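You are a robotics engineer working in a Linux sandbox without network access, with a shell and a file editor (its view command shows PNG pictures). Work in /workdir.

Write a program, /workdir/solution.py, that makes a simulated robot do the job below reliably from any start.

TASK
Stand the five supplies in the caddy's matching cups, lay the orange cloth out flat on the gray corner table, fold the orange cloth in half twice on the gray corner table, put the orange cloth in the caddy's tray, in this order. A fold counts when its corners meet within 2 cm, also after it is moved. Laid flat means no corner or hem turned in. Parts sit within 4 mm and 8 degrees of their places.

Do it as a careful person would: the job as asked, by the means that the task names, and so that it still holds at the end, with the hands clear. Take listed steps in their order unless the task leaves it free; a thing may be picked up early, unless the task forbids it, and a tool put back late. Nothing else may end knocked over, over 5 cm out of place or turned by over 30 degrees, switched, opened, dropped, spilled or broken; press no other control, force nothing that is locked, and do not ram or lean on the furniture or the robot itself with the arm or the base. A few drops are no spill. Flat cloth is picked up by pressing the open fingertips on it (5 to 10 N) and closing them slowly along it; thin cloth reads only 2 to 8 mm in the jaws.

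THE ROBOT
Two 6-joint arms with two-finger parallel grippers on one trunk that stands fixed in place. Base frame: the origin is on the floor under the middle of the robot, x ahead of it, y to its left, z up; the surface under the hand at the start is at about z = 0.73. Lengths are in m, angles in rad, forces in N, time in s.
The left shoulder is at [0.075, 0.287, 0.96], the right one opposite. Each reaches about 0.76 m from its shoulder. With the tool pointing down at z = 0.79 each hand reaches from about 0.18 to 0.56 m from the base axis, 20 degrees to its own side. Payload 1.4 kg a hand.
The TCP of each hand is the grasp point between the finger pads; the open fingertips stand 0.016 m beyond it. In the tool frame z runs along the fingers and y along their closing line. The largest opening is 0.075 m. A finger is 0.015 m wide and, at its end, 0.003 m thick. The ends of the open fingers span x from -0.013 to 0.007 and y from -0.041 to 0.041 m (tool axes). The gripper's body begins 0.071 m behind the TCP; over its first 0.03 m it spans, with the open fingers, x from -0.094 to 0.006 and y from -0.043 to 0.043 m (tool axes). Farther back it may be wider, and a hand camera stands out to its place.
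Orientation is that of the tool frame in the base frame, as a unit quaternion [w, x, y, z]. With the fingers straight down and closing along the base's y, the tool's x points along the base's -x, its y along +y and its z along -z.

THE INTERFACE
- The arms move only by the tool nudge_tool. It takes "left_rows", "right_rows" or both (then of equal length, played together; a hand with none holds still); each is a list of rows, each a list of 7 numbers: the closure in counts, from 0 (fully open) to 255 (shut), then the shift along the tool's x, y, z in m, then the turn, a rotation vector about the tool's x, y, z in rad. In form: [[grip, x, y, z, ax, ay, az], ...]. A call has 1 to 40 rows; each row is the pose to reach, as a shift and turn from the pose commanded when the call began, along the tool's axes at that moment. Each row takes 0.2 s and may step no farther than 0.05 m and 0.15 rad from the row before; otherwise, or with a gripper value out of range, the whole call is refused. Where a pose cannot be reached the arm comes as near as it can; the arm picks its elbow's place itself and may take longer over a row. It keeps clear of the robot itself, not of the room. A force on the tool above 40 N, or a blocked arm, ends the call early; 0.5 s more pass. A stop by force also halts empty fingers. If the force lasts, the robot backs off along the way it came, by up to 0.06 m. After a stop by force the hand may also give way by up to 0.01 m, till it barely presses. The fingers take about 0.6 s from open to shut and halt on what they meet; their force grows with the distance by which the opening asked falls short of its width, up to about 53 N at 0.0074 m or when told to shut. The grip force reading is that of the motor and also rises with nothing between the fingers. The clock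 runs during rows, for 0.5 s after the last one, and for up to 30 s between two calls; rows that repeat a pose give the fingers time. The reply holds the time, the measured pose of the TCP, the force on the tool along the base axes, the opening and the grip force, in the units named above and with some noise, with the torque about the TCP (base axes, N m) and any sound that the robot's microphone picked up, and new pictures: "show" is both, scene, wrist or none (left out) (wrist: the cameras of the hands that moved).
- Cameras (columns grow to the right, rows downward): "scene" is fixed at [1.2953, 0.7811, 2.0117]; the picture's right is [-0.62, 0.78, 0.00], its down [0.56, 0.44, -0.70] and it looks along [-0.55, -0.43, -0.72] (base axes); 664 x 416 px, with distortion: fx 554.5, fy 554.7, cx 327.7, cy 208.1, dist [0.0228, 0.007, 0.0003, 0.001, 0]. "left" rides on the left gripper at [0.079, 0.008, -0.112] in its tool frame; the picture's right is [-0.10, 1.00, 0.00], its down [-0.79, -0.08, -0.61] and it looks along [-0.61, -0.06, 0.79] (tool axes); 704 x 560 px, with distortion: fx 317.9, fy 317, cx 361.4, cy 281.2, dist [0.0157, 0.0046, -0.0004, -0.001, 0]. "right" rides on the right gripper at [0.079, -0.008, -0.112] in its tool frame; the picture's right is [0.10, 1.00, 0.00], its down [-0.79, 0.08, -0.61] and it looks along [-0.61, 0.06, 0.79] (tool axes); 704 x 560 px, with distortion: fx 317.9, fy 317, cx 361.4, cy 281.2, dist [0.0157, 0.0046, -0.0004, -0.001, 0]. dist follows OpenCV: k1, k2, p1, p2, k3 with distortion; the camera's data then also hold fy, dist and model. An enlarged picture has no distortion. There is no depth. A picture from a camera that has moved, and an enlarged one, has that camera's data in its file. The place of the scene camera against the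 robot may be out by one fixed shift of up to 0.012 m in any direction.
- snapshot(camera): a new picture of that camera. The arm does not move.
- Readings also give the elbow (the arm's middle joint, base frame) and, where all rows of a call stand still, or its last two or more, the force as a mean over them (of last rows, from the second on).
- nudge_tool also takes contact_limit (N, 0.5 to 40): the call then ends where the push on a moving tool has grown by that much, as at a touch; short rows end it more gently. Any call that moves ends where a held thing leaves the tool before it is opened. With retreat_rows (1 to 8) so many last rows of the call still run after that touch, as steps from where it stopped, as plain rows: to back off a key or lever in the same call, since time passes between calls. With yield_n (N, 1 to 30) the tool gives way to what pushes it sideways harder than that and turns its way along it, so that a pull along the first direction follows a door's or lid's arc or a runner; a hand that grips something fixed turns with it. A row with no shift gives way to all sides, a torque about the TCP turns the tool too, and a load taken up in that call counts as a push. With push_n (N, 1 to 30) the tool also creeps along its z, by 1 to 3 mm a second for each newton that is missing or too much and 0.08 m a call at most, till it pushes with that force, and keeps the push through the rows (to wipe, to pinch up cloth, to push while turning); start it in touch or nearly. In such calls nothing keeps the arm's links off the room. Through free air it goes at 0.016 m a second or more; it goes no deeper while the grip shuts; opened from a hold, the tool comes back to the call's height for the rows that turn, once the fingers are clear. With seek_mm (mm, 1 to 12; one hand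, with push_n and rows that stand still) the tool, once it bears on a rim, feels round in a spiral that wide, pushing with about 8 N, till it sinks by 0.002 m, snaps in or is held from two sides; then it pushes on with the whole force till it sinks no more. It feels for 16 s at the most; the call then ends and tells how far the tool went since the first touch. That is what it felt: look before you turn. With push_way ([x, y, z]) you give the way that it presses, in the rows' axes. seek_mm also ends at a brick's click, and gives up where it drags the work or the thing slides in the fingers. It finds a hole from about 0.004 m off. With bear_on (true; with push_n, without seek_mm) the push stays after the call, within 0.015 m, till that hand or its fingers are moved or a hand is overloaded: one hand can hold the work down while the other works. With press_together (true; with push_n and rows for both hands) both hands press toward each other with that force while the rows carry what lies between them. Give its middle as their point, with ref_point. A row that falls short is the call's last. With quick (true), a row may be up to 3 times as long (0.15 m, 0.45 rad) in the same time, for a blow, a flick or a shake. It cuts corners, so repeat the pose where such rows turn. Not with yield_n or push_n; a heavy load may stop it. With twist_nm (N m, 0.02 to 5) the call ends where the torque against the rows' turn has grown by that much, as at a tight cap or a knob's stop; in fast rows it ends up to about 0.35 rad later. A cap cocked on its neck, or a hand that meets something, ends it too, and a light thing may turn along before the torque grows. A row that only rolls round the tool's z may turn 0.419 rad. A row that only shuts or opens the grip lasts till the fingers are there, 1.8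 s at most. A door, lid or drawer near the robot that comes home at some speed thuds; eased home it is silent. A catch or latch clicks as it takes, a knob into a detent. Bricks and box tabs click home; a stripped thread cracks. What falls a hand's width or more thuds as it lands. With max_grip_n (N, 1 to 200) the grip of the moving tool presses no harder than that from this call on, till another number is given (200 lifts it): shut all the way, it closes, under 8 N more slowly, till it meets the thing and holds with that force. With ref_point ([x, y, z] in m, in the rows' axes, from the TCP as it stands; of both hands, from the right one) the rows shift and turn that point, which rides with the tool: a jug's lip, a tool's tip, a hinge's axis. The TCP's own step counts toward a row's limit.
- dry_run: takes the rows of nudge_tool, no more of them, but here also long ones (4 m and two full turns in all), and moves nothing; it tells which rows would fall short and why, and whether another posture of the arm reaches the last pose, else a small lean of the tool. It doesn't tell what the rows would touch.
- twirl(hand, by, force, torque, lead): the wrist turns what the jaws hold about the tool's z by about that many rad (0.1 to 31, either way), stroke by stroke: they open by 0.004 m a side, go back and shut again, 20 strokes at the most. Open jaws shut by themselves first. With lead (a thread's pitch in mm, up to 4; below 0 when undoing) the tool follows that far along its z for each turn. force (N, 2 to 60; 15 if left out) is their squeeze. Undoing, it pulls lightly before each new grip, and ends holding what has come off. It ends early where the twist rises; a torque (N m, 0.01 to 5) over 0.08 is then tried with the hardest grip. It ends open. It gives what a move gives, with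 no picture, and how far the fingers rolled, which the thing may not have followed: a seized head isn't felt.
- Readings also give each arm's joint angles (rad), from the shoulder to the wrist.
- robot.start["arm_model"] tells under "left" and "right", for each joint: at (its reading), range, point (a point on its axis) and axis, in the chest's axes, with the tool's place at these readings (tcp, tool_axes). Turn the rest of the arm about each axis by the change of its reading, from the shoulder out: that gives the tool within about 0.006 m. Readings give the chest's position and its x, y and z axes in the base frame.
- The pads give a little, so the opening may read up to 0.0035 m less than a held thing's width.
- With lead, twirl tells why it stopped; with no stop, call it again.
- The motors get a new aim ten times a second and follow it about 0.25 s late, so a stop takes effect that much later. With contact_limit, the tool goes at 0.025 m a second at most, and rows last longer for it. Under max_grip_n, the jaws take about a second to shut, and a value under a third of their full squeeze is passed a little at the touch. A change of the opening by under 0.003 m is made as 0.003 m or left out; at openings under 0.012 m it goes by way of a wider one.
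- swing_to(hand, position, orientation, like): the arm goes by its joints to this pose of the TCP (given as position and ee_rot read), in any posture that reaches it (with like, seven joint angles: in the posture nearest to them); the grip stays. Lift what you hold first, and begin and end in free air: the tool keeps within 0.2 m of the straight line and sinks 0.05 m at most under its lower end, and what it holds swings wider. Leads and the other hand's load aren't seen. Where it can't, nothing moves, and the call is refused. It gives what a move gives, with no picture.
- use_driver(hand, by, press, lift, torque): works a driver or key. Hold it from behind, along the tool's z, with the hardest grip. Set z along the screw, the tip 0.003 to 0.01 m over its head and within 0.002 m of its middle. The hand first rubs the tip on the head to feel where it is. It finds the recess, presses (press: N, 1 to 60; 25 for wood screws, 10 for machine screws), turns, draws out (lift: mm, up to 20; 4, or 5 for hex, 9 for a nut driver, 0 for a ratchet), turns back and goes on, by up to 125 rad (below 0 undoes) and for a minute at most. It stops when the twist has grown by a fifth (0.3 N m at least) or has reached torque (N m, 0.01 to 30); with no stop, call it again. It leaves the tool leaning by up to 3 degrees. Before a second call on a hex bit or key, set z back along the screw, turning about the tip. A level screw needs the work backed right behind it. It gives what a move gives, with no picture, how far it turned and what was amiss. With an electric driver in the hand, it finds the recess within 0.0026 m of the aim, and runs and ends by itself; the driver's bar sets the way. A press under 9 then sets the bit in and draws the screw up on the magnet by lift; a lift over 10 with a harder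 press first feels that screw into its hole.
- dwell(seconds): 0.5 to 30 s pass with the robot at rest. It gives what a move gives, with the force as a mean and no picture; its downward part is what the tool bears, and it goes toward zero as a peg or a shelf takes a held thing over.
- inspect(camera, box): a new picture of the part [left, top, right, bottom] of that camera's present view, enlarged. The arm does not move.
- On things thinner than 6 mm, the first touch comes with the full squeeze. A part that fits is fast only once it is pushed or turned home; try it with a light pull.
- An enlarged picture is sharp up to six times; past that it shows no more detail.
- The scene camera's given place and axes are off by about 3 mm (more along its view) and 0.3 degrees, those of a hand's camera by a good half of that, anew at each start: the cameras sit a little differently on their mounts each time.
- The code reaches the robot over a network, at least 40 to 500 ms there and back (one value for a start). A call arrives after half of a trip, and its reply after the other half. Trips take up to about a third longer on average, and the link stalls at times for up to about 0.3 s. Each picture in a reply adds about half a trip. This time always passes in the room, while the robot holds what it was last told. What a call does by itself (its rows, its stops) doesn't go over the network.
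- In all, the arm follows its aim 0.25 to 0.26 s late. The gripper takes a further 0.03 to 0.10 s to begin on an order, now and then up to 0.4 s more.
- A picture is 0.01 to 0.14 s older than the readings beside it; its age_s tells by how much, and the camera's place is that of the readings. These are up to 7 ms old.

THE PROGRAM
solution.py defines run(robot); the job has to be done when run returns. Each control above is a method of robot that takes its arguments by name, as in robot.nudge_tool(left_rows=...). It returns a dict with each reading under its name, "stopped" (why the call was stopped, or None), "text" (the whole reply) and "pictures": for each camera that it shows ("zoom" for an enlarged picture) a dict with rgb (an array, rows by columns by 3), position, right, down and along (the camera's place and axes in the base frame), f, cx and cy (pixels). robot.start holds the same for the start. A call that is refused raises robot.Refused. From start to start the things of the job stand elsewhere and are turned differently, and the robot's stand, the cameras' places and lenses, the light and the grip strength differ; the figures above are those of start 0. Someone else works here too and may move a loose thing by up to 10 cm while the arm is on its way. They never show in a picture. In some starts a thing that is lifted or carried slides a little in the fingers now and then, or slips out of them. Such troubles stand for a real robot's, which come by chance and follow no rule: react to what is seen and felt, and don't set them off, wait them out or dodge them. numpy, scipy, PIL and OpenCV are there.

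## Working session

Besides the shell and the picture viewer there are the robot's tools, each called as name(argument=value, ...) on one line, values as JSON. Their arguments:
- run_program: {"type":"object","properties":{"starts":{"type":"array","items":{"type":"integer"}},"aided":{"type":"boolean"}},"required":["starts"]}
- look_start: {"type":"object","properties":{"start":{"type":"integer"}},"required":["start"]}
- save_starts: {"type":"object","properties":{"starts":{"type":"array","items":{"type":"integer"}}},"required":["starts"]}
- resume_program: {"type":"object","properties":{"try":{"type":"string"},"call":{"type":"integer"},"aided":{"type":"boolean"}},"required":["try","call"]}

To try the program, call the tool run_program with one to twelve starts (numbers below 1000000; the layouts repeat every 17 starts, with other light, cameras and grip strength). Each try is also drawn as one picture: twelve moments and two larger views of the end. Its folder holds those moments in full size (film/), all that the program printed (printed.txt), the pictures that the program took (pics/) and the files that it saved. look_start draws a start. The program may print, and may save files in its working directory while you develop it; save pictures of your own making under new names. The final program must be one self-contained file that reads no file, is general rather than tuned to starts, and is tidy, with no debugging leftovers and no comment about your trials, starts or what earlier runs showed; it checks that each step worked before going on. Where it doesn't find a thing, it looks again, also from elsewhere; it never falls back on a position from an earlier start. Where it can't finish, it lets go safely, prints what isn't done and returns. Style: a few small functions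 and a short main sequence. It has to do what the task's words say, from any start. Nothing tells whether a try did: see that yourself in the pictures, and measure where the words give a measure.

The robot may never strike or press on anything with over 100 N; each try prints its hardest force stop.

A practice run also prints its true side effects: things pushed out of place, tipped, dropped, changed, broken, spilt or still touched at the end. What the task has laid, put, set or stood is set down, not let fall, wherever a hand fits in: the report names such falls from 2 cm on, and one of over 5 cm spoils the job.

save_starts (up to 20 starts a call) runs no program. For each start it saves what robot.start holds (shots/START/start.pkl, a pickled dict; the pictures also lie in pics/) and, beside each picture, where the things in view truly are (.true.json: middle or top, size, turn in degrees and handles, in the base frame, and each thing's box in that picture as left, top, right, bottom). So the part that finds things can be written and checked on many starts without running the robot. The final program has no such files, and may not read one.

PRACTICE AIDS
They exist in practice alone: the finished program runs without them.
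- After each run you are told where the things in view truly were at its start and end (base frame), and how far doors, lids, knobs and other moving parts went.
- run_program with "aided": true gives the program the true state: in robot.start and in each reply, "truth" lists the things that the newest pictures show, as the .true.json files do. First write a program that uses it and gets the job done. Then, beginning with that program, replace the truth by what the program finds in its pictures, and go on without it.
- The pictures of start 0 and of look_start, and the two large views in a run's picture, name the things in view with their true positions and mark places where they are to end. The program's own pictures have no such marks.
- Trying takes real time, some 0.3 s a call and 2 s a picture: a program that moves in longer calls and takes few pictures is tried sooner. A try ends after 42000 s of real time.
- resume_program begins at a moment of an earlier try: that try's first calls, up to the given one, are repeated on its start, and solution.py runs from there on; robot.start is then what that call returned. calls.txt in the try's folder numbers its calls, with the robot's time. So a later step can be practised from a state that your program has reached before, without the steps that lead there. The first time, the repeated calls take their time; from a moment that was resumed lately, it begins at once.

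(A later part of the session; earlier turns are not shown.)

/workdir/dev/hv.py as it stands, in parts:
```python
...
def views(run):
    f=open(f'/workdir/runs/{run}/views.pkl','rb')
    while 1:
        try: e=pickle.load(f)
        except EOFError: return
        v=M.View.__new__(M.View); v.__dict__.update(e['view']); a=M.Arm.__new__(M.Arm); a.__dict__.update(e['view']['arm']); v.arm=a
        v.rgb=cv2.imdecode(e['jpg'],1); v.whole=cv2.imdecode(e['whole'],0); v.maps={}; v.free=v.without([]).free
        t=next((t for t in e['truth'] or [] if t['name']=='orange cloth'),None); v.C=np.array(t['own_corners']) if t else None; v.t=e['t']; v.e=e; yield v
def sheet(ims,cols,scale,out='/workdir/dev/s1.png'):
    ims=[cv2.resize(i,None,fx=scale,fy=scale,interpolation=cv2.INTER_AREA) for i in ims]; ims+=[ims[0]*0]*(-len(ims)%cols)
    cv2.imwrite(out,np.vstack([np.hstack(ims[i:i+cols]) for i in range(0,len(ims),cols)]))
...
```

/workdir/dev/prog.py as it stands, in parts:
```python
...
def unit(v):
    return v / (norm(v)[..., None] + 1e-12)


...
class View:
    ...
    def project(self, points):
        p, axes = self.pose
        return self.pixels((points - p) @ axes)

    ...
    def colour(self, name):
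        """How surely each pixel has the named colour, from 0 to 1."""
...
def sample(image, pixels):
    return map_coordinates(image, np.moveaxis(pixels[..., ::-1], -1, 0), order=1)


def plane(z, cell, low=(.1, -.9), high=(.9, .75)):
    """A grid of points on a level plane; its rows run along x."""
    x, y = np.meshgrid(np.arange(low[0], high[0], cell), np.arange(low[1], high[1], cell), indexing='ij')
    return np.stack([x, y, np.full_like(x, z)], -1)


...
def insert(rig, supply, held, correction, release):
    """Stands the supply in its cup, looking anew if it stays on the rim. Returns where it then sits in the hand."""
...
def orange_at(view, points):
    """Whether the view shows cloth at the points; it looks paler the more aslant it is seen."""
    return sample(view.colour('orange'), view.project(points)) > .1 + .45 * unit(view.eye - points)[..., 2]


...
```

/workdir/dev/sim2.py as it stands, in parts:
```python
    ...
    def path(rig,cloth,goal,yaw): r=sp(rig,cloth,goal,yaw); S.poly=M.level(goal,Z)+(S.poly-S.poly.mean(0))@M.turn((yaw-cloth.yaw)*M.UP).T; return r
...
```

```bash
cd /workdir && cat src/d_supplies.py; cat dev/dbg.py dev/sup.py dev/log2.py | head -300
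```

```text
# ---------------------------------------------------------------- standing the supplies in their cups

def following(pose, old, new):
    """The pose moved along with a supply that goes from the old place to the new one."""
    swing = turn(np.cross(old[3:], new[3:]))
    return new[:3] + swing @ (pose[0] - old[:3]), swing @ pose[1]


def holds(arm, supply):
    return abs(arm.width - 2 * supply.radius + .001) < .005


def take(rig, supply, grip, opening):
    """Checks the supply's place from close by and grips it. Returns where it sits in the hand, or None."""
    arm, old = rig.right, supply.place
    arm.opening, heading = opening, heading_of(-grip[1][:, 0])
    radial, tilt = heading_of(grip[0] - arm.shoulder), np.clip(np.arcsin(-grip[1][2, 0]), 0, .2)
    visit(rig, arm, (look_at(level(old, max(old[2], TABLE + .03)), h, tilt + more, .24, .3)
                     for h in (heading, radial) for more in (0, .15, .3, .45)))
    place, (match,) = supply.checked([rig.look(arm)], old)
    supply.place = place if match > (.47 if supply.colour == 'white' else .57) else None
    if supply.place is None or place[3:] @ old[3:] < .95:
        return None
    grip = following(grip, old, place)
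    rig.move({arm: [arm.leaned((level(grip[0], TABLE + .13), grip[1])), raised(grip, .04)]})
    rig.settle({arm: raised(grip, .04)}, .004, 2)
    rig.move({arm: [grip]}, step=.012)
    rig.settle({arm: grip}, .003, 3)
    held = in_hand(arm.pose, place) * [1, 0, 1, 1, 0, 1]
    rig.set_fingers([arm], 0, max_grip_n=45)
    supply.place = None
    return held if holds(arm, supply) else None


def watch(rig, release):
    """Sets the left hand where its camera sees the right one's work aslant from the left, and leaves it room for that."""
    (left, right), heading = rig.arms, heading_of(rig.caddy[1][:, 1])
    left.opening = 0
    for distance, swing, tilt in itertools.product((.42, .47, .37), (-.95, -1.2, -.7, -1.5), (.55, .7, .4)):
        pose = look_at(level(release[0], TABLE + .05), heading + swing, tilt, distance, .33)
        path = left.reaches(pose, .07) and left.route(pose, TRANSIT)
        if path and rig.allows({left: path + [pose], right: [right.pose] * len(path) + [release]}):
            rig.move({left: path}, step=.045)
            return


def sighted(rig, supply, place):
    """The views of the carrying and the watching hand, with their poses refined by the caddy, and what hides the place from the latter."""
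    side, own = rig.look(rig.left), rig.look(rig.right)
    rig.cov[:3, :3] += np.diag([.002, .002, .01]) ** 2  # a touch shifts the caddy
    sight_caddy(rig, [side, own], [supply.surface(place)])
    others = [s.surface(s.in_cup(rig.caddy)) for s in rig.supplies if s.done and s is not supply]
    return own, side, rig.right.shapes() + [points for points in others if norm(points.mean(0) - side.eye) < norm(place[:3] - side.eye)]


def regard(rig, supply, held):
    """Looks at the supply in the hand with both cameras. Returns where it now sits and the correction of the hand's pose."""
    own, side, in_front = sighted(rig, supply, in_room(rig.right.pose, held))
    views, fits = [own.without([], hand=False), side.without(in_front)], []
    for wide in .6, 2.5:
        spread = np.kron(np.eye(2), own.pose[1]) * [.003 * wide, .0015, .005 * wide, .06 * wide, .015, .06 * wide]
        place, matches = supply.fit(views, in_room(own.pose, held), spread @ spread.T, (6, 4, 4, 3, 2, 2), inside=False)
        fits.append((matches.sum() - .05 * wide, in_hand(own.pose, place)))
    return max(fits, key=lambda fit: fit[0])[1], own.correction


class Landing:
    """The last centimetres of the held supply's way to its seat."""

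    def __init__(self, rig, supply, held, correction, seat):
        self.rig, self.arm, self.supply, self.held, self.correction, self.seat = rig, rig.right, supply, held, correction, seat
        self.owed = 0.  # how far the hand has been sent down without going

    @property
    def foot(self):
        place = in_room(twisted(self.arm.pose, self.correction), self.held)
        return place[:3] - self.supply.half * place[3:]

    @property
    def off(self):
        """From where the foot belongs to where it is."""
        return self.foot - self.seat[:3] + self.supply.half * self.seat[3:]

    def steer(self, *shifts):
        self.rig.play({self.arm: [self.arm.steering(self.foot, shift) for shift in shifts]})

    @property
    def borne(self):
        return self.owed > .02 or self.owed > .003 and self.arm.push > 2.5

    def aim(self, height):
        """Sinks to just over this height above the seat, closing in on the middle meanwhile."""
        for _ in range(6):
            gap = self.off[2] - height
            if norm(self.off[:2]) < .002 and gap < .007:
                return
            shift = level(-self.off, -np.clip(.6 * (gap - .003), 0, .008) if gap > .001 else .006)
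            self.steer(shift / 2, shift)

    def sink(self, stroke):
        before = self.off[2]
        self.steer(-stroke / 2 * UP, -stroke * UP)
        self.owed = max(self.owed + stroke + 2 * (self.off[2] - before), 0)

    def enter(self):
        """Lowers it into its cup, sliding it about under a light push if it rests on the rim. Tells whether it went in."""
        self.aim(RIM - FLOOR)
        for spot in [np.zeros(3)] + [radius * way(angle) for radius in (.0035, .007) for angle in np.arange(7) * np.pi / 3.5]:
            for _ in range(12 if not spot.any() else 3):
                miss, before = (spot - self.off)[:2], self.off[2]
                if before < .0065:
                    return True
                if norm(miss) > .0012 and (before > .0135 or self.borne):
                    self.steer(miss * (1 + .7 * self.borne))
                    self.owed = max(self.owed + 2 * min(self.off[2] - before + .001, 0), 0)
                elif self.borne:
                    break
                if not self.borne:
                    self.sink(.005)
        return self.off[2] < .01

    def rest(self):
        """Goes down till it is there or something bears it, and takes the push off."""
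        for _ in range(12):
            if self.off[2] > -.007 and not self.borne:
                self.sink(np.clip(self.off[2], .003, .007))
        self.steer(np.clip(self.arm.push / 450, .002, .01) * UP)


def insert(rig, supply, held, correction, release):
    """Stands the supply in its cup, looking anew if it stays on the rim. Returns where it then sits in the hand."""
    arm, depth = rig.right, RIM - FLOOR
    for _ in range(3):
        if (release[1] @ held[3:])[2] < .93 or not holds(arm, supply):
            break
        upright = twisted(following(release, in_room(release, held), supply.in_cup(rig.caddy)), -correction)
        rig.move({arm: [raised(upright, depth + .026), raised(upright, depth + .016)]}, step=.02)
        landing = Landing(rig, supply, held, sighted(rig, supply, in_room(arm.pose, held))[0].correction, supply.in_cup(rig.caddy))
        if norm(landing.off[:2]) < .015 and holds(arm, supply):
            supply.done = landing.enter()
            if supply.done:
                landing.rest()
                break
        rig.move({arm: [raised(arm.pose, .02 + landing.owed), arm.leaned(raised(upright, .07 + landing.owed))]}, step=.015)
        held, correction = regard(rig, supply, held)
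    return held


def set_down(rig, supply, held, correction, release, seat):
    """Lowers the supply to a seat on a flat surface."""
    arm, release = rig.right, twisted(following(release, in_room(release, held), seat), -correction)
    rig.move({arm: [raised(release, .03), raised(release, .018)]}, step=.02)
    rig.settle({arm: raised(release, .012)}, .004, 2)
    Landing(rig, supply, held, correction, seat).rest()
    supply.place = seat if holds(arm, supply) else None


def put(rig, supply, held, goal, grip):
    """Carries the supply to its cup or the tray; the tray also takes what will not go in its cup, else it goes back."""
    arm, goals, home = rig.right, ['cup', 'cup', 'stand', 'stand', 'lay'], in_room(grip, held)
    for goal in goals[goals.index(goal):]:
        planner = Planner(rig, supply)
        release = holds(arm, supply) and planner.cheapest(planner.releases(goal, held), 99)[1]
        if not release:
            continue
        rig.move({arm: arm.route(arm.leaned(raised(release, .06)), TRANSIT)})
        seat, correction, caddy = in_room(release, held), np.zeros(6), rig.caddy
        if goal == 'lay':
            sight_caddy(rig, [rig.look(arm)], [supply.surface(in_room(arm.pose, held))])
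        elif holds(arm, supply):
            watch(rig, release)
            held, correction = regard(rig, supply, held)
        as_planned = goal == 'lay' or apart(caddy, rig.caddy) < .015 and (release[1] @ held[3:])[2] > .97
        if as_planned and holds(arm, supply):
            if goal != 'cup':
                return set_down(rig, supply, held, correction, release, np.r_[seat[:3] + rig.caddy[0] - caddy[0], seat[3:]])
            held = insert(rig, supply, held, correction, release)
            if supply.done:
                return
        park(rig, rig.left)
    if holds(arm, supply):
        rig.move({arm: arm.route(arm.leaned(raised(grip, .06)), TRANSIT)})
        set_down(rig, supply, held, np.zeros(6), grip, home)


def let_go(rig, opening):
    """Opens the right hand gently and draws it straight up."""
    arm = rig.right
    arm.opening = min(arm.width, opening)
    rig.set_fingers([arm], opening, 3)
    rig.move({arm: [arm.leaned(raised(arm.pose, up)) for up in (.05, .09)]}, step=.017)


def check_cup(rig, supply):
    """Looks whether the supply truly stands in its cup; if not, it is to be taken again."""
    own, side, in_front = sighted(rig, supply, supply.in_cup(rig.caddy))
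    seat = supply.in_cup(rig.caddy)
    body = supply.surface(seat)
    cup = body[body[:, 2] < TABLE + RIM]
    views = own.without([cup]), side.without(in_front + [cup])
    fits = [supply.fit(views, seat + [0, 0, up, 0, 0, 0], np.diag([.003, .003, .003, lean, lean, .01]) ** 2, (4, 3, 3, 2, 2))
            for up, lean in ((0, .02), (.016, .12))]
    seated, aloft = (matches.sum() for _, matches in fits)
    if supply.doubts < 2 and (aloft > seated + .4 or seated < .3):
        supply.done, supply.place, supply.doubts = False, fits[1][0] if aloft > .8 else None, supply.doubts + 1


def next_plan(rig):
    """Grip, goal and planner of the supply to be taken next, the standing and easy ones first."""
    plans = []
    for supply in sorted((s for s in rig.supplies if not s.done and s.place is not None), key=lambda s: s.place[5] < .9):
        planner = Planner(rig, supply)
        plans.append((*planner.plan(), planner))
        if plans[-1][0] < 5:
            break
    return min(plans, key=lambda plan: plan[0], default=[None] * 4)[1:]


def stand_supplies(rig):
    """Brings every supply to its cup."""
    last_seen, stuck = None, 0
    for _ in range(20):
        waiting = [s for s in rig.supplies if not s.done]
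        if not waiting or stuck == 2:
            break
        if stuck or any(s.place is None for s in waiting):
            survey(rig, last_seen)
        grip, goal, planner = next_plan(rig)
        stuck = 0 if grip else stuck + 1
        if not grip:
            park(rig, rig.right)
            continue
        supply, last_seen = planner.supply, planner.supply.place[:3]
        held = take(rig, supply, grip, planner.opening)
        if held is not None:
            put(rig, supply, held, goal, rig.right.pose)
        let_go(rig, planner.opening)
        if supply.done:
            check_cup(rig, supply)
        if rig.left.pose[0][1] < .35:
            park(rig, rig.left)
    park(rig, rig.right)

# ---- dev helpers
import os,pickle,time
np.set_printoptions(suppress=True,precision=3,linewidth=200)
START=int(os.getcwd().split('start')[-1]) if 'start' in os.getcwd() else 0
DBG=dict(n=0)
def tr(r,name): return next((t for t in r.get('truth',[]) if t['name']==name),None)
def zoom(rig,c,rad,name):
    robot=rig.robot
    if 's' not in DBG: DBG['s']=robot.start['pictures']['scene'] if 'scene' in robot.start.get('pictures',{}) else robot.snapshot(camera='scene')['pictures']['scene']
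    p=DBG['s']; d=np.array(c)-p['position']; z=d@p['along']; u=np.array([p['f']*(d@p['right'])/z+p['cx'],p['f']*(d@p['down'])/z+p['cy']]); w=rad*p['f']/z
    H,W=p['rgb'].shape[:2]; u=np.clip(u,[w*1.3,w*.82],[W-1-w*1.3,H-1-w*.82])
    r=robot.inspect(camera='scene',box=[int(b) for b in(u[0]-w*1.3,u[1]-w*.82,u[0]+w*1.3,u[1]+w*.82)])
    DBG['n']+=1; cv2.imwrite('z%02d_%s.jpg'%(DBG['n'],name),r['pictures']['zoom']['rgb'][...,::-1]); return r
def keep(view,name):
    DBG['n']+=1; cv2.imwrite('z%02d_%s.jpg'%(DBG['n'],name),view.rgb[...,::-1])
def gaps(r):
    t=tr(r,'orange cloth')
    if not t: return None
    C=np.array(t['own_corners']); return [int(1e3*norm(C[i]-C[j])) for i,j in((0,1),(2,3),(1,2),(0,3),(0,2),(1,3))]
_call=Rig.play
def _logged(self,tracks,opening=None,**k):
    r=_call(self,tracks,opening,**k); k.update({a.side+'_rows':t for a,t in tracks.items()}); DBG['c']=DBG.get('c',0)+1; DBG['r']=r
    opts={a:(len(b) if a.endswith('rows') else np.round(b,2).tolist() if isinstance(b,list) else b) for a,b in k.items()}
    extra={a:b for a,b in r.items() if not a.startswith(('left','right','chest','stopped in')) and a not in('t','text','truth','pictures','stopped')}
    with open('trace.txt','a') as f:
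        print(DBG['c'],r['t'],opts,*[f"| {a.side[0]} {a.pose[0]} q{a.q.round(2)} w{a.width} F{r[a.side+'_wrist_force']}" for a in self.arms if a.side+'_rows' in k],[l for l in r['text'].split('\n') if not l.startswith(('left_','right_','chest','t:','truth')) and 'png' not in l and 'joints allow' not in l and l] or '',file=f)
    #with open('texts.txt','a') as f: print(DBG['c'],[l for l in r['text'].split('\n') if not l.startswith(('left_','right_','chest','t:','truth'))],'\n',file=f)
    if r['t']>DBG.get('cap',400): raise TimeUp()
    return r
class TimeUp(Exception): pass
Rig.play=_logged
def dump(view,tag,**k):
    d={a:b for a,b in view.__dict__.items() if a not in('maps','free','whole','rgb','arm')}
    with open('views.pkl','ab') as f: pickle.dump(dict(tag=tag,t=DBG['r']['t'],view=d|dict(arm=view.arm.__dict__),jpg=cv2.imencode('.jpg',view.rgb,[cv2.IMWRITE_JPEG_QUALITY,95])[1],whole=cv2.imencode('.png',view.whole)[1],truth=DBG['r'].get('truth'),**k),f)
NAMES=dict(white='alcohol bottle',purple='glue stick',yellow='grease jar',red='needle tube',blue='oil bottle')
mm=lambda v:np.round(np.array(v)*1e3).astype(int).tolist()
m1=lambda v:np.round(np.array(v)*1e3,1).tolist()
def log(*a):
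    with open('log.txt','a') as f: print('%.0f'%DBG['r']['t'],*[str(x).replace(', ',',') for x in a],file=f)
def wrap(name,show,owner=None):
    f=getattr(owner,name) if owner else globals()[name]
    def g(*a,**k):
        r=f(*a,**k); log(name,show(r,*a,**k)); return r
    setattr(owner,name,g) if owner else globals().__setitem__(name,g)
_look=Rig.look
def _l(self,arm):
    v=_look(self,arm); DBG['v']=v; DBG.setdefault('T',{}).update({t['name']:t for t in DBG['r'].get('truth') or []})
    dump(v,'look',state=self.state.copy(),cov=self.cov.copy(),done=[s.done for s in self.supplies],arms=[dict(a.__dict__) for a in self.arms]); return v
Rig.look=_l
_allows=Rig.allows
def _a(self,paths):
    rows={arm.side+'_rows':arm.rows(arm.readings_for(poses)) for arm,poses in paths.items()}
    try: t=self.robot.dry_run(**rows)['text']
    except self.robot.Refused as e: t='fall short refused '+str(e)
    if 'fall short' in t:
        with open('dry.txt','a') as f: print(DBG['r']['t'],[(a.side,len(p),p[-1][0]) for a,p in paths.items()],t[:130].replace('\n',' '),file=f)
    return 'fall short' not in t
Rig.allows=_a

def _reg(r,rig,s,held0,**k):
    held,c=r; place=in_room(twisted(rig.right.pose,c),held); t=DBG['T'].get(s.name); k=DBG['T'].get('green caddy'); o=''
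    if t and k:
        C=(level(k['centre'],TABLE),turn(np.radians(k['yaw'])*UP)); o=f"err{mm(place[:3]-s.in_cup(rig.caddy)[:3]-(t['centre']-s.in_cup(C)[:3]))} tilt {np.degrees(np.arccos(place[5])):.0f}/{t['tilt']}"
    return f"{s.colour} held{mm(held[:3])} {np.degrees(np.arctan2(-held[3],-held[5])):.0f} corr{mm(c[:3])} off{mm(place[:3]-s.half*place[3:]-s.in_cup(rig.caddy)[:3]+s.half*UP)} m{DBG['m']} {o}"
_fit=Supply.fit
def _f(self,*a,**k): r=_fit(self,*a,**k); DBG['m']=r[1].round(1).tolist(); DBG['ms']=DBG.get('ms',[])[-1:]+[r[1].round(2).tolist()]; return r
Supply.fit=_f
_steer=Landing.steer
def _s(self,*shifts): _steer(self,*shifts); DBG.setdefault('st',[]).append(('W' if len(shifts[0])==2 else '')+','.join(map(str,mm(self.off)))+'/%.0f'%self.arm.push)
Landing.steer=_s
wrap('aim',lambda r,l,h:(len(DBG.get('st',[])),DBG.pop('st',[0])[-1:]),Landing); wrap('enter',lambda r,l:(bool(r),' '.join(DBG.pop('st',[]))),Landing); wrap('rest',lambda r,l:' '.join(DBG.pop('st',[])),Landing)
wrap('regard',_reg); wrap('take',lambda r,rig,s,g,o:(s.colour,r is not None and mm(r[:3]),rig.right.width,DBG['m'])); wrap('put',lambda r,rig,s,h,g,*a:(s.colour,g,bool(s.done)))
wrap('survey',lambda r,rig,*a:[(s.colour,s.place is not None and int(s.place[5]>.9)) for s in rig.supplies if not s.done]); 
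def _cc(r,rig,s):
    t=DBG['T'].get(s.name); k=DBG['T'].get('green caddy'); o=t and k and (mm(t['centre']-s.in_cup((level(k['centre'],TABLE),turn(np.radians(k['yaw'])*UP)))[:3]),t['tilt'])
    return s.colour,bool(s.done),DBG['ms'][-2:],o
wrap('check_cup',_cc)
def begin(robot):
    rig=Rig(robot); rig.set_fingers(rig.arms,0); park(rig,*rig.arms)
    for arm in rig.arms: calibrate(rig,arm); park(rig,arm)
    return rig
def run_supplies(robot):
    rig=begin(robot)
    try: stand_supplies(rig)
    except Failed as e: print(e)
    park(rig,rig.right)
import sys
def corners(rig,name,c,rad=.15):
    t=tr(zoom(rig,c,rad,name),'orange cloth'); DBG['C']=np.array(t['own_corners']) if t else DBG.get('C',np.zeros((4,3))); DBG['top']=t and mm(t['top_z']-TABLE); return DBG['C']
def truth():
    t=tr(DBG['r'],'orange cloth'); return np.array(t['own_corners']) if t else None
def spread(C): return '=%d/%d'%tuple(1e3*max(norm((a-b)[:n]) for a in C for b in C) for n in(3,2))
def show(rig,name,c,rad=.125):
    C=corners(rig,name,c,rad); m=level(C.mean(0),TABLE); log(name,spread(C),[mm(C[i]-m) for i in(3,0,1,2)],'top',DBG['top']); return C
def around(owner,name,before=None,after=None):
    f=getattr(owner,name) if owner else globals()[name]
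    def g(*a,**k):
        before and before(*a,**k)
        try: r=f(*a,**k)
        except Failed as e:
            if DBG.get('e') is not e: log('FAILED in',name,e)
            DBG['e']=e; raise
        after and after(r,*a,**k); return r
    g.__name__=name; setattr(owner,name,g) if owner else globals().__setitem__(name,g)
def _seen(c,rig,p):
    C=truth(); o=''
    if C is not None: o=spread(C) if c.size.max()<.22 else [mm((C[i]-C[j])[:2]) for i,j in((1,2),(0,3))] if c.size.min()<.22 else ''
    log('see',mm(c.size),'a%.0f'%(c.area*1e3),mm(c.middle[:2]),'%.0f'%np.degrees(c.yaw),[n for n in(0,1,2) if c.folded(n)],o)
around(None,'see_cloth',after=_seen)
_mv=Rig.move
def _m(s,paths,*a,**k):
    st=_mv(s,paths,*a,**k)
    if st and (st!='fell short' or sys._getframe(1).f_code.co_name!='slide'): log('MOVE',''.join(a.side[0] for a in paths),st[:80])
    return st
Rig.move=_m
_jp=Jaw.pose
def _p(s,point,height,heading,slope,swing=0.,roll=0.):
    r=_jp(s,point,height,heading,slope,swing,roll); want=turn(heading*UP)@turn([0,slope,0])@turn(s.side*swing*UP)@[[0,0,1],[-s.side,0,0],[0,-s.side,0]]@turn(roll*UP); d=norm(turn_of(want.T@r[1]))
    if d>.02: DBG.setdefault('alt',[]).append(s.arm.side[0]+'%.0f'%np.degrees(d))
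    return r
Jaw.pose=_p
alt=lambda:' '.join(DBG.pop('alt',[]))
W=lambda rig:m1([a.width for a in (rig.right,rig.left)])
def near_pair(C,p): return C[np.argsort(norm(C-p))[:2]]
around(None,'slide'); around(None,'pinch'); around(FirstFold,'take',after=lambda r,s:log(' took',W(s.rig),mm(s.swings)))
around(FirstFold,'lay',after=lambda r,s:log(' laid',W(s.rig),alt()))
def _s0(jaw,nose,heading,*a): DBG['scoop']=nose,turn((heading-np.pi/2)*UP); DBG['C0']=corners(jaw.rig,'scoop0',nose+[0,.06,0],.15)
def _s1(r,jaw,nose,heading,*a):
    R=DBG['scoop'][1]; C=corners(jaw.rig,'scoop',nose+[0,.03,0],.1); log(' scoop',W(jaw.rig)[0],'tip',mm((jaw.tip-level(nose,TABLE))@R),'moved',[mm((c-b)@R)[:2] for c,b in zip(C,DBG['C0'])],alt())
around(None,'scoop',_s0,_s1)
def _shut0(s,rise):
    if s.arm.side=='left':
        s.rig.look(s.arm); s.rig.look(s.rig.right); C=corners(s.rig,'traced',s.tip,.1); log(' traced tip',mm(s.tip-[0,0,TABLE]),round(s.arm.push),'A',[mm(a-s.tip) for a in near_pair(C,s.tip)])
    else: s.rig.look(s.arm); s.rig.look(s.rig.left)
around(Jaw,'shut',_shut0)
def _clamp(r,s):
    s.rig.look(s.rig.left); C=corners(s.rig,'clamped',s.left.tip,.1); log(' clamped',W(s.rig),'yaw %.0f'%np.degrees(s.yaw),'flap',mm(s.flap[:2]),'span',mm(s.span),'A',[mm((a-s.left.tip)@turn(s.yaw*UP)) for a in near_pair(C,s.left.tip)],alt())
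around(SecondFold,'clamp',after=_clamp); around(SecondFold,'line_up')
_ci=corner_in
def corner_in(view,near,outward):
    r=_ci(view,near,outward); C=truth()
    if C is not None:
        P=near_pair(C,near if r is None else r); t=P[np.argmax(P@outward)]; DBG.setdefault('ci',[]).append(None if r is None else mm((r-t)[:2]))
    return r
def _aim(r,s):
    C=truth(); C=DBG['C'] if C is None else C; tip=s.left.tip; o=np.argsort(C[:,2])
    log('  aim far',mm(s.far[:2]),'go',mm((r-tip)[:2]),'h',mm(tip[2]-TABLE),'T',[mm(t-tip) for t in C[o[2:]]],'ci',DBG.pop('ci',''),W(s.rig),alt())
around(SecondFold,'aim',after=_aim)
def _down(s): s.rig.look(s.rig.right); corners(s.rig,'down',s.far-[.05,.05,0],.11)
around(SecondFold,'let_go',_down,lambda r,s:show(s.rig,'fold2',s.far-[.07,.07,0])); around(SecondFold,'turn_over')
def _open0(s,opening,rows,*a):
    if s.arm.side=='left':
        C=corners(s.rig,'opening',s.tip,.1); o=np.argsort(C[:,2]); DBG['tip']=s.tip; log('  opening h',mm(s.tip[2]-TABLE),'B',[mm((b-s.tip)[:2]) for b in C[o[:2]]],'T',[mm(t-s.tip) for t in C[o[2:]]])
def _open1(r,s,opening,rows,*a):
    s.rig.look(s.arm)
    if s.arm.side=='left': C=corners(s.rig,'opened',s.tip,.1); log('  opened',[mm(C[i]-level(DBG['tip'],TABLE)) for i in(3,0,1,2)])
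around(Jaw,'open',_open0,_open1)
def _carry(r,s,*a): s.rig.look(s.rig.right); show(s.rig,'in',s.jaw.tip); log('  ',W(s.rig)[0],alt())
around(Stowing,'carry',after=_carry)
around(None,'swivel',after=lambda r,rig,p,y:y<1.4 and show(rig,'turned',rig.cloth.middle) is None)
def _tray(r,s):
    o,a=s.rig.caddy; C=show(s.rig,'tray',o+a@TRAY); log(' K',mm((C.mean(0)-o)@a-TRAY))
around(Stowing,'let_go',after=_tray)
for _n in 'lay_flat','fold_once','fold_again','put_in_tray': around(None,_n,after=lambda r,rig,n=_n:log('OK',n))
around(None,'set_free',lambda rig:log('SET FREE',W(rig)))
def skip_supplies(rig):
    for s in rig.supplies: s.done=True
def resumed(robot):
    import base64
    d=pickle.loads(base64.b64decode(STATE)); r=robot.start; DBG['r']=r; robot.start=dict(r,arm_model=d['arm_model']); robot.start.pop('pictures',None)
    rig=Rig(robot); rig.state[:]=d['state']; rig.cov=d['cov']; skip_supplies(rig)
    for a in rig.arms: a.opening=a.width
    return rig
_run=run
def run(robot):
    try: _run(robot)
    except TimeUp: print('time up')

_he=hem_ends
def hem_ends(view,ends,out):
    r=_he(view,ends,out)
    if r is None: log('  no hem ends',view.arm.side)
    elif view.arm.width<.01: log('  pinched',view.arm.side[0],mm(norm((r-fingertip(view.pose))[:,:2])),m1((fingertip(view.pose)-DBG['mid'])@unit(r[1]-r[0])))
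    return r
around(None,'hem_middle',after=lambda r,*a:DBG.update(mid=r))
def _laid(s):
    s.rig.look(s.rig.left); C=corners(s.rig,'laid',s.end+[.07,0,0],.2); log(' held',[mm((C[i]-C[j])[:2]) for i,j in((1,2),(0,3))])
around(FirstFold,'let_go',_laid)
around(None,'gap_before',after=lambda r,*a:log('  gap',mm(r)))
```

```bash
cd /workdir && python dev/hv.py 3 .7 040_start409:left:680:698; grep -n "" runs/040_start409/log.txt | tail -60
```

```text
16:186 take ('red',[12,0,19],0.0146,[1.1])
17:199 regard red held[11,3,14] 33 corr[0,-1,1] off[3,0,65] m[0.8,1.1] err[0,-1,2] tilt 1/1
18:208 aim (2,['-1,-1,22/0'])
19:255 enter (True,'W2,-1,22/1 2,-2,19/1 W-1,-1,17/-0 -2,-2,16/2 W2,-1,16/2 2,-1,16/3 W2,0,16/2 2,0,16/4 W2,1,16/4 W2,0,16/4 W2,0,16/5 W1,0,16/4 W1,0,16/4 W1,0,16/5 W0,0,16/5 W1,0,16/6 W1,0,16/4 W1,2,16/4 W2,1,16/5 W1,2,16/6 W2,3,16/3 W2,3,16/5 W1,4,16/4 W1,4,16/3 W0,4,16/3 W-2,3,16/5 W-3,2,16/4 W-4,1,16/5 W-5,-4,16/4 W-5,-4,16/5 W-4,-5,16/5 W-4,-4,16/5 W-4,-3,15/7 W7,-4,16/5 W7,-3,16/6 W7,-3,16/2 7,-3,15/5 W7,-2,15/6 W6,0,15/5 W2,8,16/5 W2,8,15/6 W2,8,15/6 W2,8,16/6 W2,8,16/4 W1,7,15/6 W-3,4,14/4 W-4,3,11/2 -5,2,7/3 W-6,3,5/1 -7,3,0/2')
20:260 rest -7,3,-2/4 -8,2,-2/4 -7,2,-2/5 -7,3,-2/1
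21:260 put ('red','cup',True)
22:265 check_cup ('red',True,[[0.81,1.06],[0.75,0.95]],([1,1,0],0))
23:284 take ('white',[5,0,18],0.0338,[1.0])
24:295 regard white held[4,2,16] 18 corr[1,0,0] off[-4,5,69] m[0.7,0.8] err[3,-1,0] tilt 1/1
25:303 aim (2,['-1,-1,23/-0'])
26:310 enter (True,'1,-1,18/0 W0,-1,18/-0 0,-1,14/1 W0,0,14/-0 1,1,10/1 -1,0,2/0')
27:314 rest -1,0,1/-1 -1,0,0/4 -1,0,0/4 0,0,1/-1
28:314 put ('white','cup',True)
29:320 check_cup ('white',True,[[0.64,0.72],[0.64,0.72]],([-1,0,0],0))
30:340 take ('purple',[8,0,27],0.0241,[1.1])
31:351 regard purple held[9,2,23] 16 corr[-1,0,0] off[-2,2,70] m[0.9,1.0] err[2,-2,1] tilt 1/0
32:362 aim (3,['0,0,23/0'])
33:369 enter (True,'1,1,20/1 W3,-1,20/0 3,-1,17/1 W1,-1,15/0 2,-3,10/-0 2,-3,8/1 2,-3,1/-1')
34:371 rest 2,-3,1/3 2,-3,1/-1
35:371 put ('purple','cup',True)
36:376 check_cup ('purple',True,[[1.04,1.02],[0.99,0.73]],([-1,1,0],0))
37:393 see [317,309] a91 [567,351] 18 [0] 
38:417 see [309,309] a85 [416,209] -10 [0] 
39:417 OK lay_flat
40:440   pinched r [133,132] -1.3
41:458   pinched l [138,140] 2.8
42:458  took [2.0,2.2] [300,300]
43:468  laid [2.0,2.2] r4 r4
44:469  held [[-1,5],[4,5]]
45:489 see [157,309] a43 [458,227] 0 [1] [[-1,5],[3,5]]
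46:489 OK fold_once
47:516 see [309,156] a41 [377,140] -5 [1] [[-5,0],[-5,5]]
48:540 see [312,156] a42 [538,283] -11 [1] [[-5,-1],[-4,5]]
49:566   gap 17
50:579  scoop 2.5 tip [-2,-7,15] moved [[-1,-38],[-3,4],[-4,3],[-1,-37]] 
51:602  traced tip [412,316,9] -2 A [[-16,11,23],[-23,21,13]]
52:608  clamped [2.5,2.8] yaw 1 flap [33,20] span [-13,-99,23] A [[-15,2,18],[-17,13,18]] l11 l11
53:614   aim far [468,309] go [137,-20] h 103 T [[4,4,17],[3,15,20]] ci [[-2,12],[-5,14],[-5,13],[-5,13],[3,7],[9,13],[2,7],[12,14],[1,11],[3,12],[2,9],[2,8]] [2.5,2.8] 
54:618   aim far [467,309] go [26,1] h 51 T [[6,3,16],[6,14,19]] ci [[1,8]] [2.5,2.8] 
55:631   aim far [457,315] go [-1,2] h 27 T [[7,1,16],[6,12,20]] ci [[0,8]] [22.0,2.8] 
56:631   opening h 27 B [[31,22],[34,24]] T [[6,1,16],[6,12,20]]
57:634   opened [[41,8,3],[37,20,3],[31,22,1],[34,24,2]]
58:641 fold2 =17/17 [[5,-11,3],[1,2,3],[-5,4,1],[-2,6,2]] top 26
59:645 see [152,181] a25 [411,209] 14 [2] =17/17
60:645 OK fold_again
61:668 see [166,149] a24 [369,256] -11 [2] =18/18
62:668 turned =18/18 [[13,0,3],[-3,2,4],[-5,-2,1],[-6,1,2]] top 26
63:697 see [171,123] a18 [367,290] -27 [] =18/18
64:720 FAILED in gap_before the cloth has moved
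65:720 SET FREE [49.6,30.0]
66:723 MOVE lr fell short
67:749 see [161,154] a23 [339,254] -27 [2] =17/17
68:779 see [162,158] a23 [365,285] -26 [2] =16/16
69:800   gap 20
70:812  scoop 8.2 tip [-3,-8,15] moved [[4,-34],[5,-33],[5,-33],[6,-32]] r6
71:831 in =25/25 [[14,8,8],[-8,-7,7],[-3,-1,5],[-4,1,7]] top 35
72:831    8.0 
73:839 tray =25/25 [[14,8,8],[-8,-7,7],[-3,-1,5],[-4,1,7]] top 27
74:839  K [-65,-65,7]
75:847 OK put_in_tray
```

View /workdir/dev/s1.png

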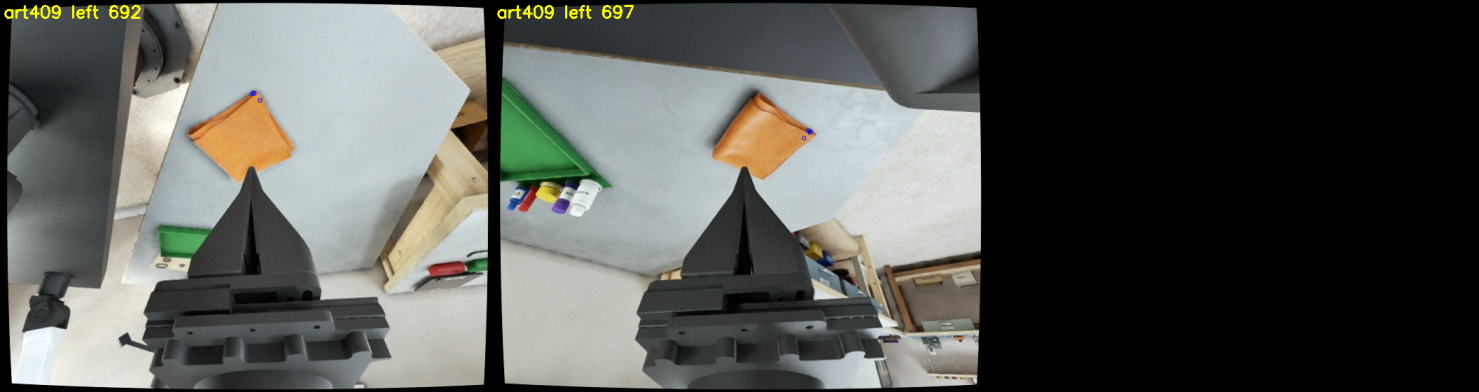

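```bash
cd /workdir && cat dev/y14.py dev/hv.py dev/load.py dev/y11.py
```

```text
import sys,glob,re; sys.path.insert(0,'/workdir/dev')
from hv import *
import prog_old as O
mm=lambda v:np.round(np.array(v)*1e3).astype(int).tolist()
for d in sorted(glob.glob('runs/03[89]_start*')):
    run=d[5:]
    try: L=open(d+'/log.txt').read()
    except: continue
    ts=[float(t) for t in re.findall(r'(\d+) see ',L)]; V=[v for v in views(run) if v.arm.side=='left' and any(-.6<t-v.t<13 for t in ts)]; out=[]
    for t in ts:
        vs=[v for v in V if -.6<t-v.t<13 and v.pose[0][2]>.9]
        if not vs: continue
        a,b=O.Outline(vs),M.Outline(vs)
        if not b.found or a.whole!=b.whole or abs(a.size-b.size).max()>.005 or abs(a.middle-b.middle).max()>.003: out.append((int(t),len(vs),bool(a.whole),mm(a.size),bool(b.whole),b.found and mm(b.size)))
    print(run,len(ts),*out,flush=True)
"""hv.py cols scale run side t0 t1 [more triples]: hand views with true corners"""
import sys; sys.path.insert(0,'/workdir/dev')
import pickle,numpy as np,cv2,importlib.util as I
import prog as M
def views(run):
    f=open(f'/workdir/runs/{run}/views.pkl','rb')
    while 1:
        try: e=pickle.load(f)
        except EOFError: return
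        v=M.View.__new__(M.View); v.__dict__.update(e['view']); a=M.Arm.__new__(M.Arm); a.__dict__.update(e['view']['arm']); v.arm=a
        v.rgb=cv2.imdecode(e['jpg'],1); v.whole=cv2.imdecode(e['whole'],0); v.maps={}; v.free=v.without([]).free
        t=next((t for t in e['truth'] or [] if t['name']=='orange cloth'),None); v.C=np.array(t['own_corners']) if t else None; v.t=e['t']; v.e=e; yield v
def sheet(ims,cols,scale,out='/workdir/dev/s1.png'):
    ims=[cv2.resize(i,None,fx=scale,fy=scale,interpolation=cv2.INTER_AREA) for i in ims]; ims+=[ims[0]*0]*(-len(ims)%cols)
    cv2.imwrite(out,np.vstack([np.hstack(ims[i:i+cols]) for i in range(0,len(ims),cols)]))
def drawn(v,label):
    im=v.rgb[...,::-1].copy()
    if v.C is not None:
        for p in v.project(v.C): cv2.circle(im,tuple(int(np.clip(x,-9999,9999)) for x in p),3,(255,0,0),1)
    cv2.putText(im,label,(5,25),0,.8,(0,255,255),2); return im
if __name__=='__main__':
    cols,scale=int(sys.argv[1]),float(sys.argv[2]); ims=[]
    for spec in sys.argv[3:]:
        run,side,a,b=spec.split(':'); ims+=[drawn(v,f'{run[-6:]} {v.arm.side} {v.t:.0f}') for v in views(run) if v.arm.side[0] in side and float(a)<=v.t<=float(b)]
    sheet(ims,cols,scale)
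import pickle,glob,cv2,numpy as np
def load(f,M):
    out=[]
    with open(f,'rb') as h:
        while True:
            try: e=pickle.load(h)
            except EOFError: break
            a=M.Arm.__new__(M.Arm); a.__dict__=e['view']['arm']; v=M.View.__new__(M.View); v.__dict__=e['view']; v.arm=a; e['view']=v; out.append(e)
            if 'jpg' in e: v.rgb=cv2.imdecode(e.pop('jpg'),1); v.whole=cv2.imdecode(e.pop('whole'),0); v.maps={}; v.free=v.without([]).free
            if 'whole' not in v.__dict__: v.whole=np.uint8(v.rgb.max(2)>0); v.hand=[v.pixels(p) for p in M.hand_parts(a.width)[:5]]
    return out
NAMES=dict(white='alcohol bottle',purple='glue stick',yellow='grease jar',red='needle tube',blue='oil bottle')
def truth(es):
    T={}
    for e in es: T.update({t['name']:t for t in e['truth'] or []})
    return T
import glob,re,sys,numpy as np
np.set_printoptions(precision=1,suppress=True,linewidth=200)
for run in sys.argv[1:]:
    R=[]
    for d in sorted(glob.glob(f'runs/{run}_start*')):
        try: L=open(d+'/log.txt').read()
        except: continue
        o=[]
        for tag in('fold2','turned','tray'):
            m=re.findall(tag+r' =(\d+)/\d+ (\[\[.*?\]\])',L)
            if m:
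                C=np.array(eval(m[-1][1]),float); o.append((int(m[-1][0]),(C[:2].mean(0)-C[2:].mean(0))[:2],(C[1]-C[0])[:2],(C[3]-C[2])[:2]))
        if o: print(d[5:],*[f'| {a} off{b} top{c} bot{e}' for a,b,c,e in o]); R.append(np.r_[o[0][1],o[0][2],o[0][3]])
    print('mean',np.mean(R,0),'sd',np.std(R,0))
```

```bash
cd /workdir && cat > dev/z1.py <<'E'
import sys; sys.path.insert(0,'/workdir/dev')
from hv import *
run,a,b=sys.argv[1],float(sys.argv[2]),float(sys.argv[3])
vs=[v for v in views(run) if v.arm.side=='left' and a<=v.t<=b]
grid=M.plane(M.TABLE+.002,.002,(.2,0),(.7,.5)); ims=[]
for v in vs:
    px=v.project(grid)
    ims.append(cv2.remap(v.rgb[...,::-1].copy(),np.float32(px),None,1))
    ims.append(cv2.cvtColor(np.uint8(255*np.clip(M.sample(v.colour('orange'),px),0,1)),cv2.COLOR_GRAY2BGR))
    ims.append(cv2.cvtColor(np.uint8(255*np.clip(M.sample(v.colour('any'),px),0,1)),cv2.COLOR_GRAY2BGR))
    ims.append(cv2.cvtColor(np.uint8(255*M.orange_at(v,grid)),cv2.COLOR_GRAY2BGR))
    s=M.sample(v.colour('any'),px); print(np.percentile(s[s>.35],[5,25,50,75,95]), M.unit(v.eye-grid[85,145])[2])
sheet(ims,4,1.5)
E
python dev/z1.py 040_start409 690 698
```

```text
[0.51347603 0.61736536 0.63833517 0.66033208 0.704494  ] 0.7595722366198078
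[0.42439955 0.56207889 0.62612221 0.65985101 0.74810458] 0.7340652770856464
```

View /workdir/dev/s1.png

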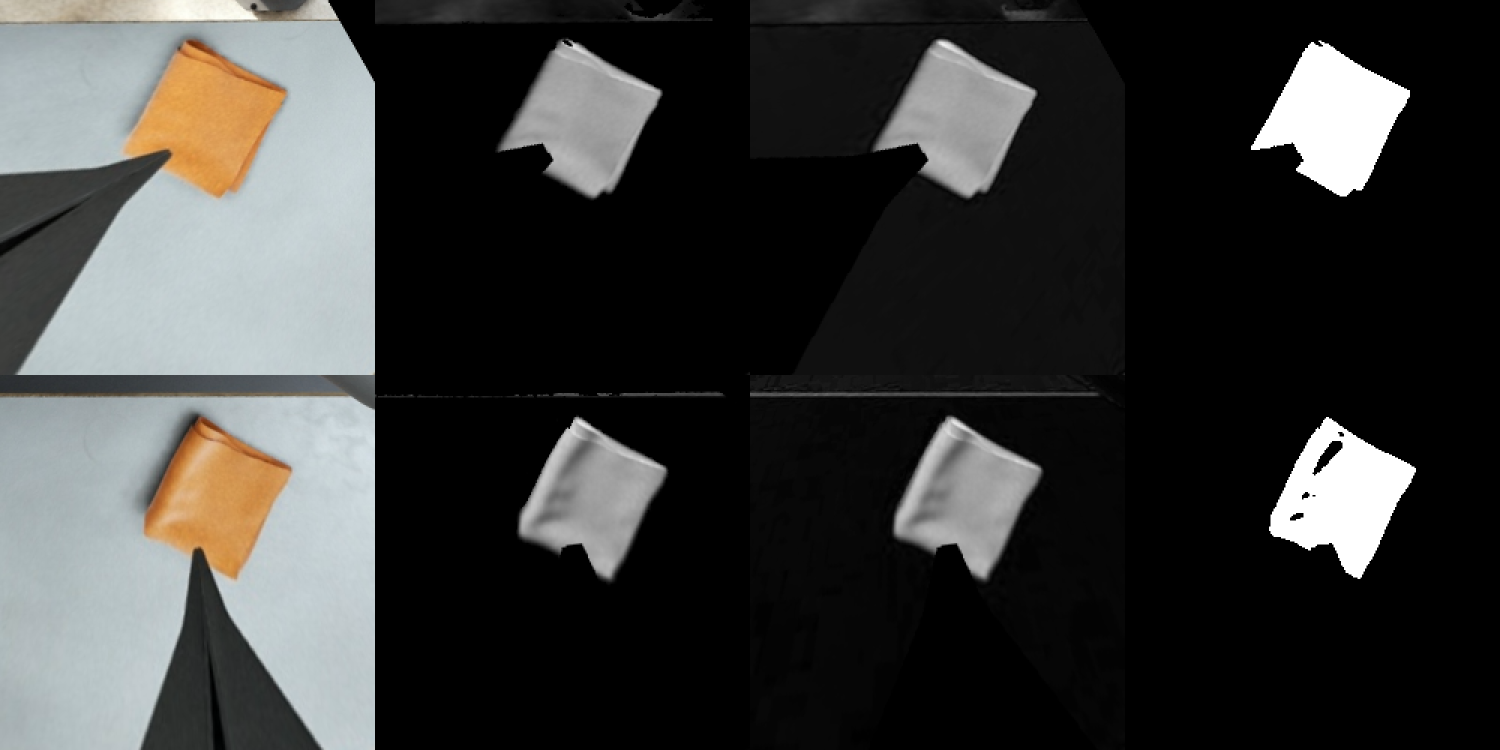

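```bash
cd /workdir && for s in 496 594; do grep -A14 "OK fold_once" runs/040_start$s/log.txt | cut -c1-260; done; grep -h "traced" runs/040_start*/log.txt runs/039_start*/log.txt
```

```text
641 OK fold_once
668 see [308,159] a44 [387,123] -5 [1] [[-4,-1],[-7,2]]
689 see [312,155] a43 [549,292] -4 [1] [[-4,-1],[-7,2]]
712   gap 13
723  scoop 2.0 tip [-3,-3,19] moved [[2,-19],[-1,2],[0,2],[1,-19]] 
735 MOVE l stopped in row 6 (left hand): the force on the tool passed its limit at 40 N (th
738 MOVE l fell short
741 MOVE l stopped in row 10 (left hand): the force on the tool passed its limit at 42 N (t
742 MOVE l fell short
744  traced tip [390,258,7] 20 A [[2,79,-2],[-3,82,-6]]
749  clamped [2.0,2.3] yaw 4 flap [-5,83] span [-16,-111,16] A [[-18,16,17],[-24,20,10]] l11 l6
755   aim far [467,383] go [171,-10] h 101 T [[11,19,24],[3,25,27]] ci [[-2,5],[-3,4],[-2,4],[-1,4],[-5,11],[1,13],[-8,12],[3,17],[1,-3],[0,-4],[2,1],None] [2.0,2.3] 
760   aim far [467,383] go [28,-2] h 49 T [[14,17,23],[11,19,29]] ci [None] [2.3,2.3] 
770   aim far [467,383] go [8,-6] h 25 T [[15,17,23],[13,18,25]] ci [None] [21.5,2.3] r6
771   aim far [467,383] go [6,-5] h 25 T [[15,18,23],[14,19,25]] ci [None] [21.5,2.3] 
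527 OK fold_once
557 see [307,161] a45 [388,112] -8 [1] [[-5,0],[-6,2]]
584 see [309,159] a40 [542,292] -2 [1] [[-5,-1],[-6,2]]
611   gap 14
625  scoop 2.5 tip [0,-4,17] moved [[3,-23],[0,2],[-1,3],[3,-22]] 
640 MOVE l stopped in row 9 (left hand): the force on the tool passed its limit at 44 N (th
644 MOVE l fell short
648 MOVE l fell short
652  traced tip [420,320,12] -1 A [[-24,7,27],[-30,7,28]]
659  clamped [2.5,2.5] yaw 12 flap [43,18] span [-16,-110,21] A [[-17,11,21],[-22,13,23]] 
666   aim far [454,313] go [112,-13] h 102 T [[12,14,33],[10,16,39]] ci [[0,-5],[-4,-6],[0,-6],[-4,-7],[-4,1],[-3,2],[-8,1],[-4,3],[-7,-9],[-8,-12],[-6,-4],[-7,-9]] [2.5,2.5] 
670   aim far [452,314] go [30,-2] h 51 T [[18,14,33],[17,12,37]] ci [[-9,-8]] [2.5,2.5] 
684   aim far [451,316] go [-3,3] h 25 T [[18,11,33],[17,10,37]] ci [[-9,-6]] [22.3,2.5] 
686   aim far [451,316] go [-1,2] h 24 T [[18,11,33],[17,10,37]] ci [[-9,-6]] [22.3,2.5] 
686   opening h 24 B [[49,33],[53,35]] T [[18,11,33],[17,10,37]]
602  traced tip [412,316,9] -2 A [[-16,11,23],[-23,21,13]]
911  traced tip [417,293,9] -2 A [[-15,24,15],[-22,31,8]]
583  traced tip [426,311,9] -3 A [[-20,31,19],[-29,38,3]]
793  traced tip [419,308,10] -2 A [[-18,25,16],[-23,35,8]]
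680  traced tip [411,295,9] -1 A [[-13,30,13],[-24,32,1]]
616  traced tip [414,289,9] -3 A [[-17,20,11],[-23,25,6]]
744  traced tip [390,258,7] 20 A [[2,79,-2],[-3,82,-6]]
776  traced tip [409,319,9] -2 A [[-17,24,22],[-25,32,13]]
604  traced tip [412,299,9] -3 A [[-17,17,18],[-23,26,9]]
804  traced tip [415,297,10] -3 A [[-16,26,17],[-25,28,1]]
755  traced tip [413,303,7] -1 A [[-16,17,19],[-20,26,12]]
652  traced tip [420,320,12] -1 A [[-24,7,27],[-30,7,28]]
710  traced tip [424,304,12] -1 A [[-17,28,15],[-28,30,6]]
804  traced tip [414,307,8] -1 A [[-21,20,16],[-32,24,7]]
1326  traced tip [411,301,10] -1 A [[-11,31,14],[-18,35,10]]
722  traced tip [408,293,9] -2 A [[-20,21,18],[-27,27,11]]
677  traced tip [412,299,8] -2 A [[-14,34,15],[-19,42,9]]
828  traced tip [412,295,10] 1 A [[-17,23,18],[-25,29,9]]
```

```bash
cd /workdir && cat runs/040_start427/log.txt | cut -c1-200 | head -50
```

```text
180 survey [('blue',1),('yellow',1),('red',1),('white',False),('purple',1)]
206 take ('blue',[1,0,10],0.0198,[0.8])
218 regard blue held[2,0,17] -1 corr[0,0,0] off[0,2,52] m[0.9,0.8] err[0,0,2] tilt 1/1
230 aim (3,['1,0,21/0'])
236 enter (True,'W0,0,20/0 0,0,20/2 0,0,15/0 0,0,11/1 -1,0,4/0')
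240 rest -1,0,3/3 0,0,2/3 -1,0,3/1
240 put ('blue','cup',True)
246 check_cup ('blue',True,[[0.77,0.93],[0.76,0.94]],([0,1,0],0))
394 survey [('yellow',1),('red',1),('white',False),('purple',1)]
416 take ('yellow',[2,0,17],0.0432,[0.9])
430 regard yellow held[0,1,16] 15 corr[0,0,-1] off[2,6,61] m[0.9,1.1] err[2,0,0] tilt 8/9
439 aim (2,['1,1,24/-1'])
449 enter (True,'3,2,24/0 W1,1,24/-1 1,1,23/0 W1,0,22/-0 0,0,18/0 -1,0,12/0 1,1,8/1 0,0,4/1')
454 rest 1,0,2/4 1,1,2/6 1,1,1/7 1,2,2/2
454 put ('yellow','cup',True)
457 MOVE r fell short
460 check_cup ('yellow',True,[[0.6,0.48],[0.44,0.38]],([0,1,0],0))
478 survey [('red',1),('white',1),('purple',1)]
494 take ('red',[1,0,25],0.0148,[1.0])
510 regard red held[-1,0,21] -2 corr[0,0,0] off[-2,4,63] m[0.8,1.1] err[0,-1,2] tilt 1/0
519 aim (2,['-1,0,24/1'])
525 enter (True,'0,0,19/2 0,0,16/1 0,0,11/1 1,-1,7/1 0,0,3/2')
528 rest 1,-2,3/4 0,-1,3/1
528 put ('red','cup',True)
534 check_cup ('red',True,[[1.06,1.25],[0.78,1.23]],([0,1,0],0))
554 take ('white',[1,0,21],0.0338,[1.0])
567 regard white held[-1,0,23] 1 corr[1,-1,0] off[2,4,57] m[0.9,0.7] err[3,-1,-1] tilt 2/1
578 aim (2,['-2,-1,24/0'])
596 enter (True,'W-3,-1,22/-1 -1,0,20/0 W-2,-1,17/-1 -1,-1,17/2 W-1,-1,16/2 -1,0,16/4 W-1,-1,16/4 W-1,0,17/4 W0,-1,17/4 W0,0,16/8 W0,-1,16/7 W1,-1,16/6 W1,2,16/8 W4,3,15/5 W5,2,3/1 4,2,1/0')
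602 rest 4,3,-1/2 4,2,-2/3 4,3,-2/4 4,3,-1/2
602 put ('white','cup',True)
608 check_cup ('white',True,[[0.84,0.84],[0.88,0.83]],([0,0,0],0))
626 take ('purple',[0,0,30],0.0238,[0.8])
639 regard purple held[0,0,28] 0 corr[0,-1,0] off[1,0,63] m[1.0,1.0] err[1,0,1] tilt 1/1
649 aim (2,['0,1,25/-0'])
655 enter (True,'1,1,20/2 W0,1,19/0 -1,0,14/0 0,1,10/0 -1,1,4/1')
660 rest -1,1,2/0 0,1,1/2 0,1,1/3 -1,1,2/-0
660 put ('purple','cup',True)
667 check_cup ('purple',True,[[0.99,1.04],[0.66,1.03]],([-1,1,0],0))
689 see [314,307] a90 [473,284] -1 [0] 
713 see [316,308] a90 [412,220] -9 [0] 
713 OK lay_flat
737   pinched r [134,137] 1.5
753   pinched l [140,138] 3.2
753  took [2.2,2.2] [300,300]
764  laid [2.2,2.2] r4 r4 l4
765  held [[0,5],[4,6]]
786 see [158,307] a44 [457,228] 1 [1] [[0,5],[3,6]]
786 OK fold_once
816 see [308,160] a45 [384,128] -7 [1] [[-5,1],[-5,5]]
```

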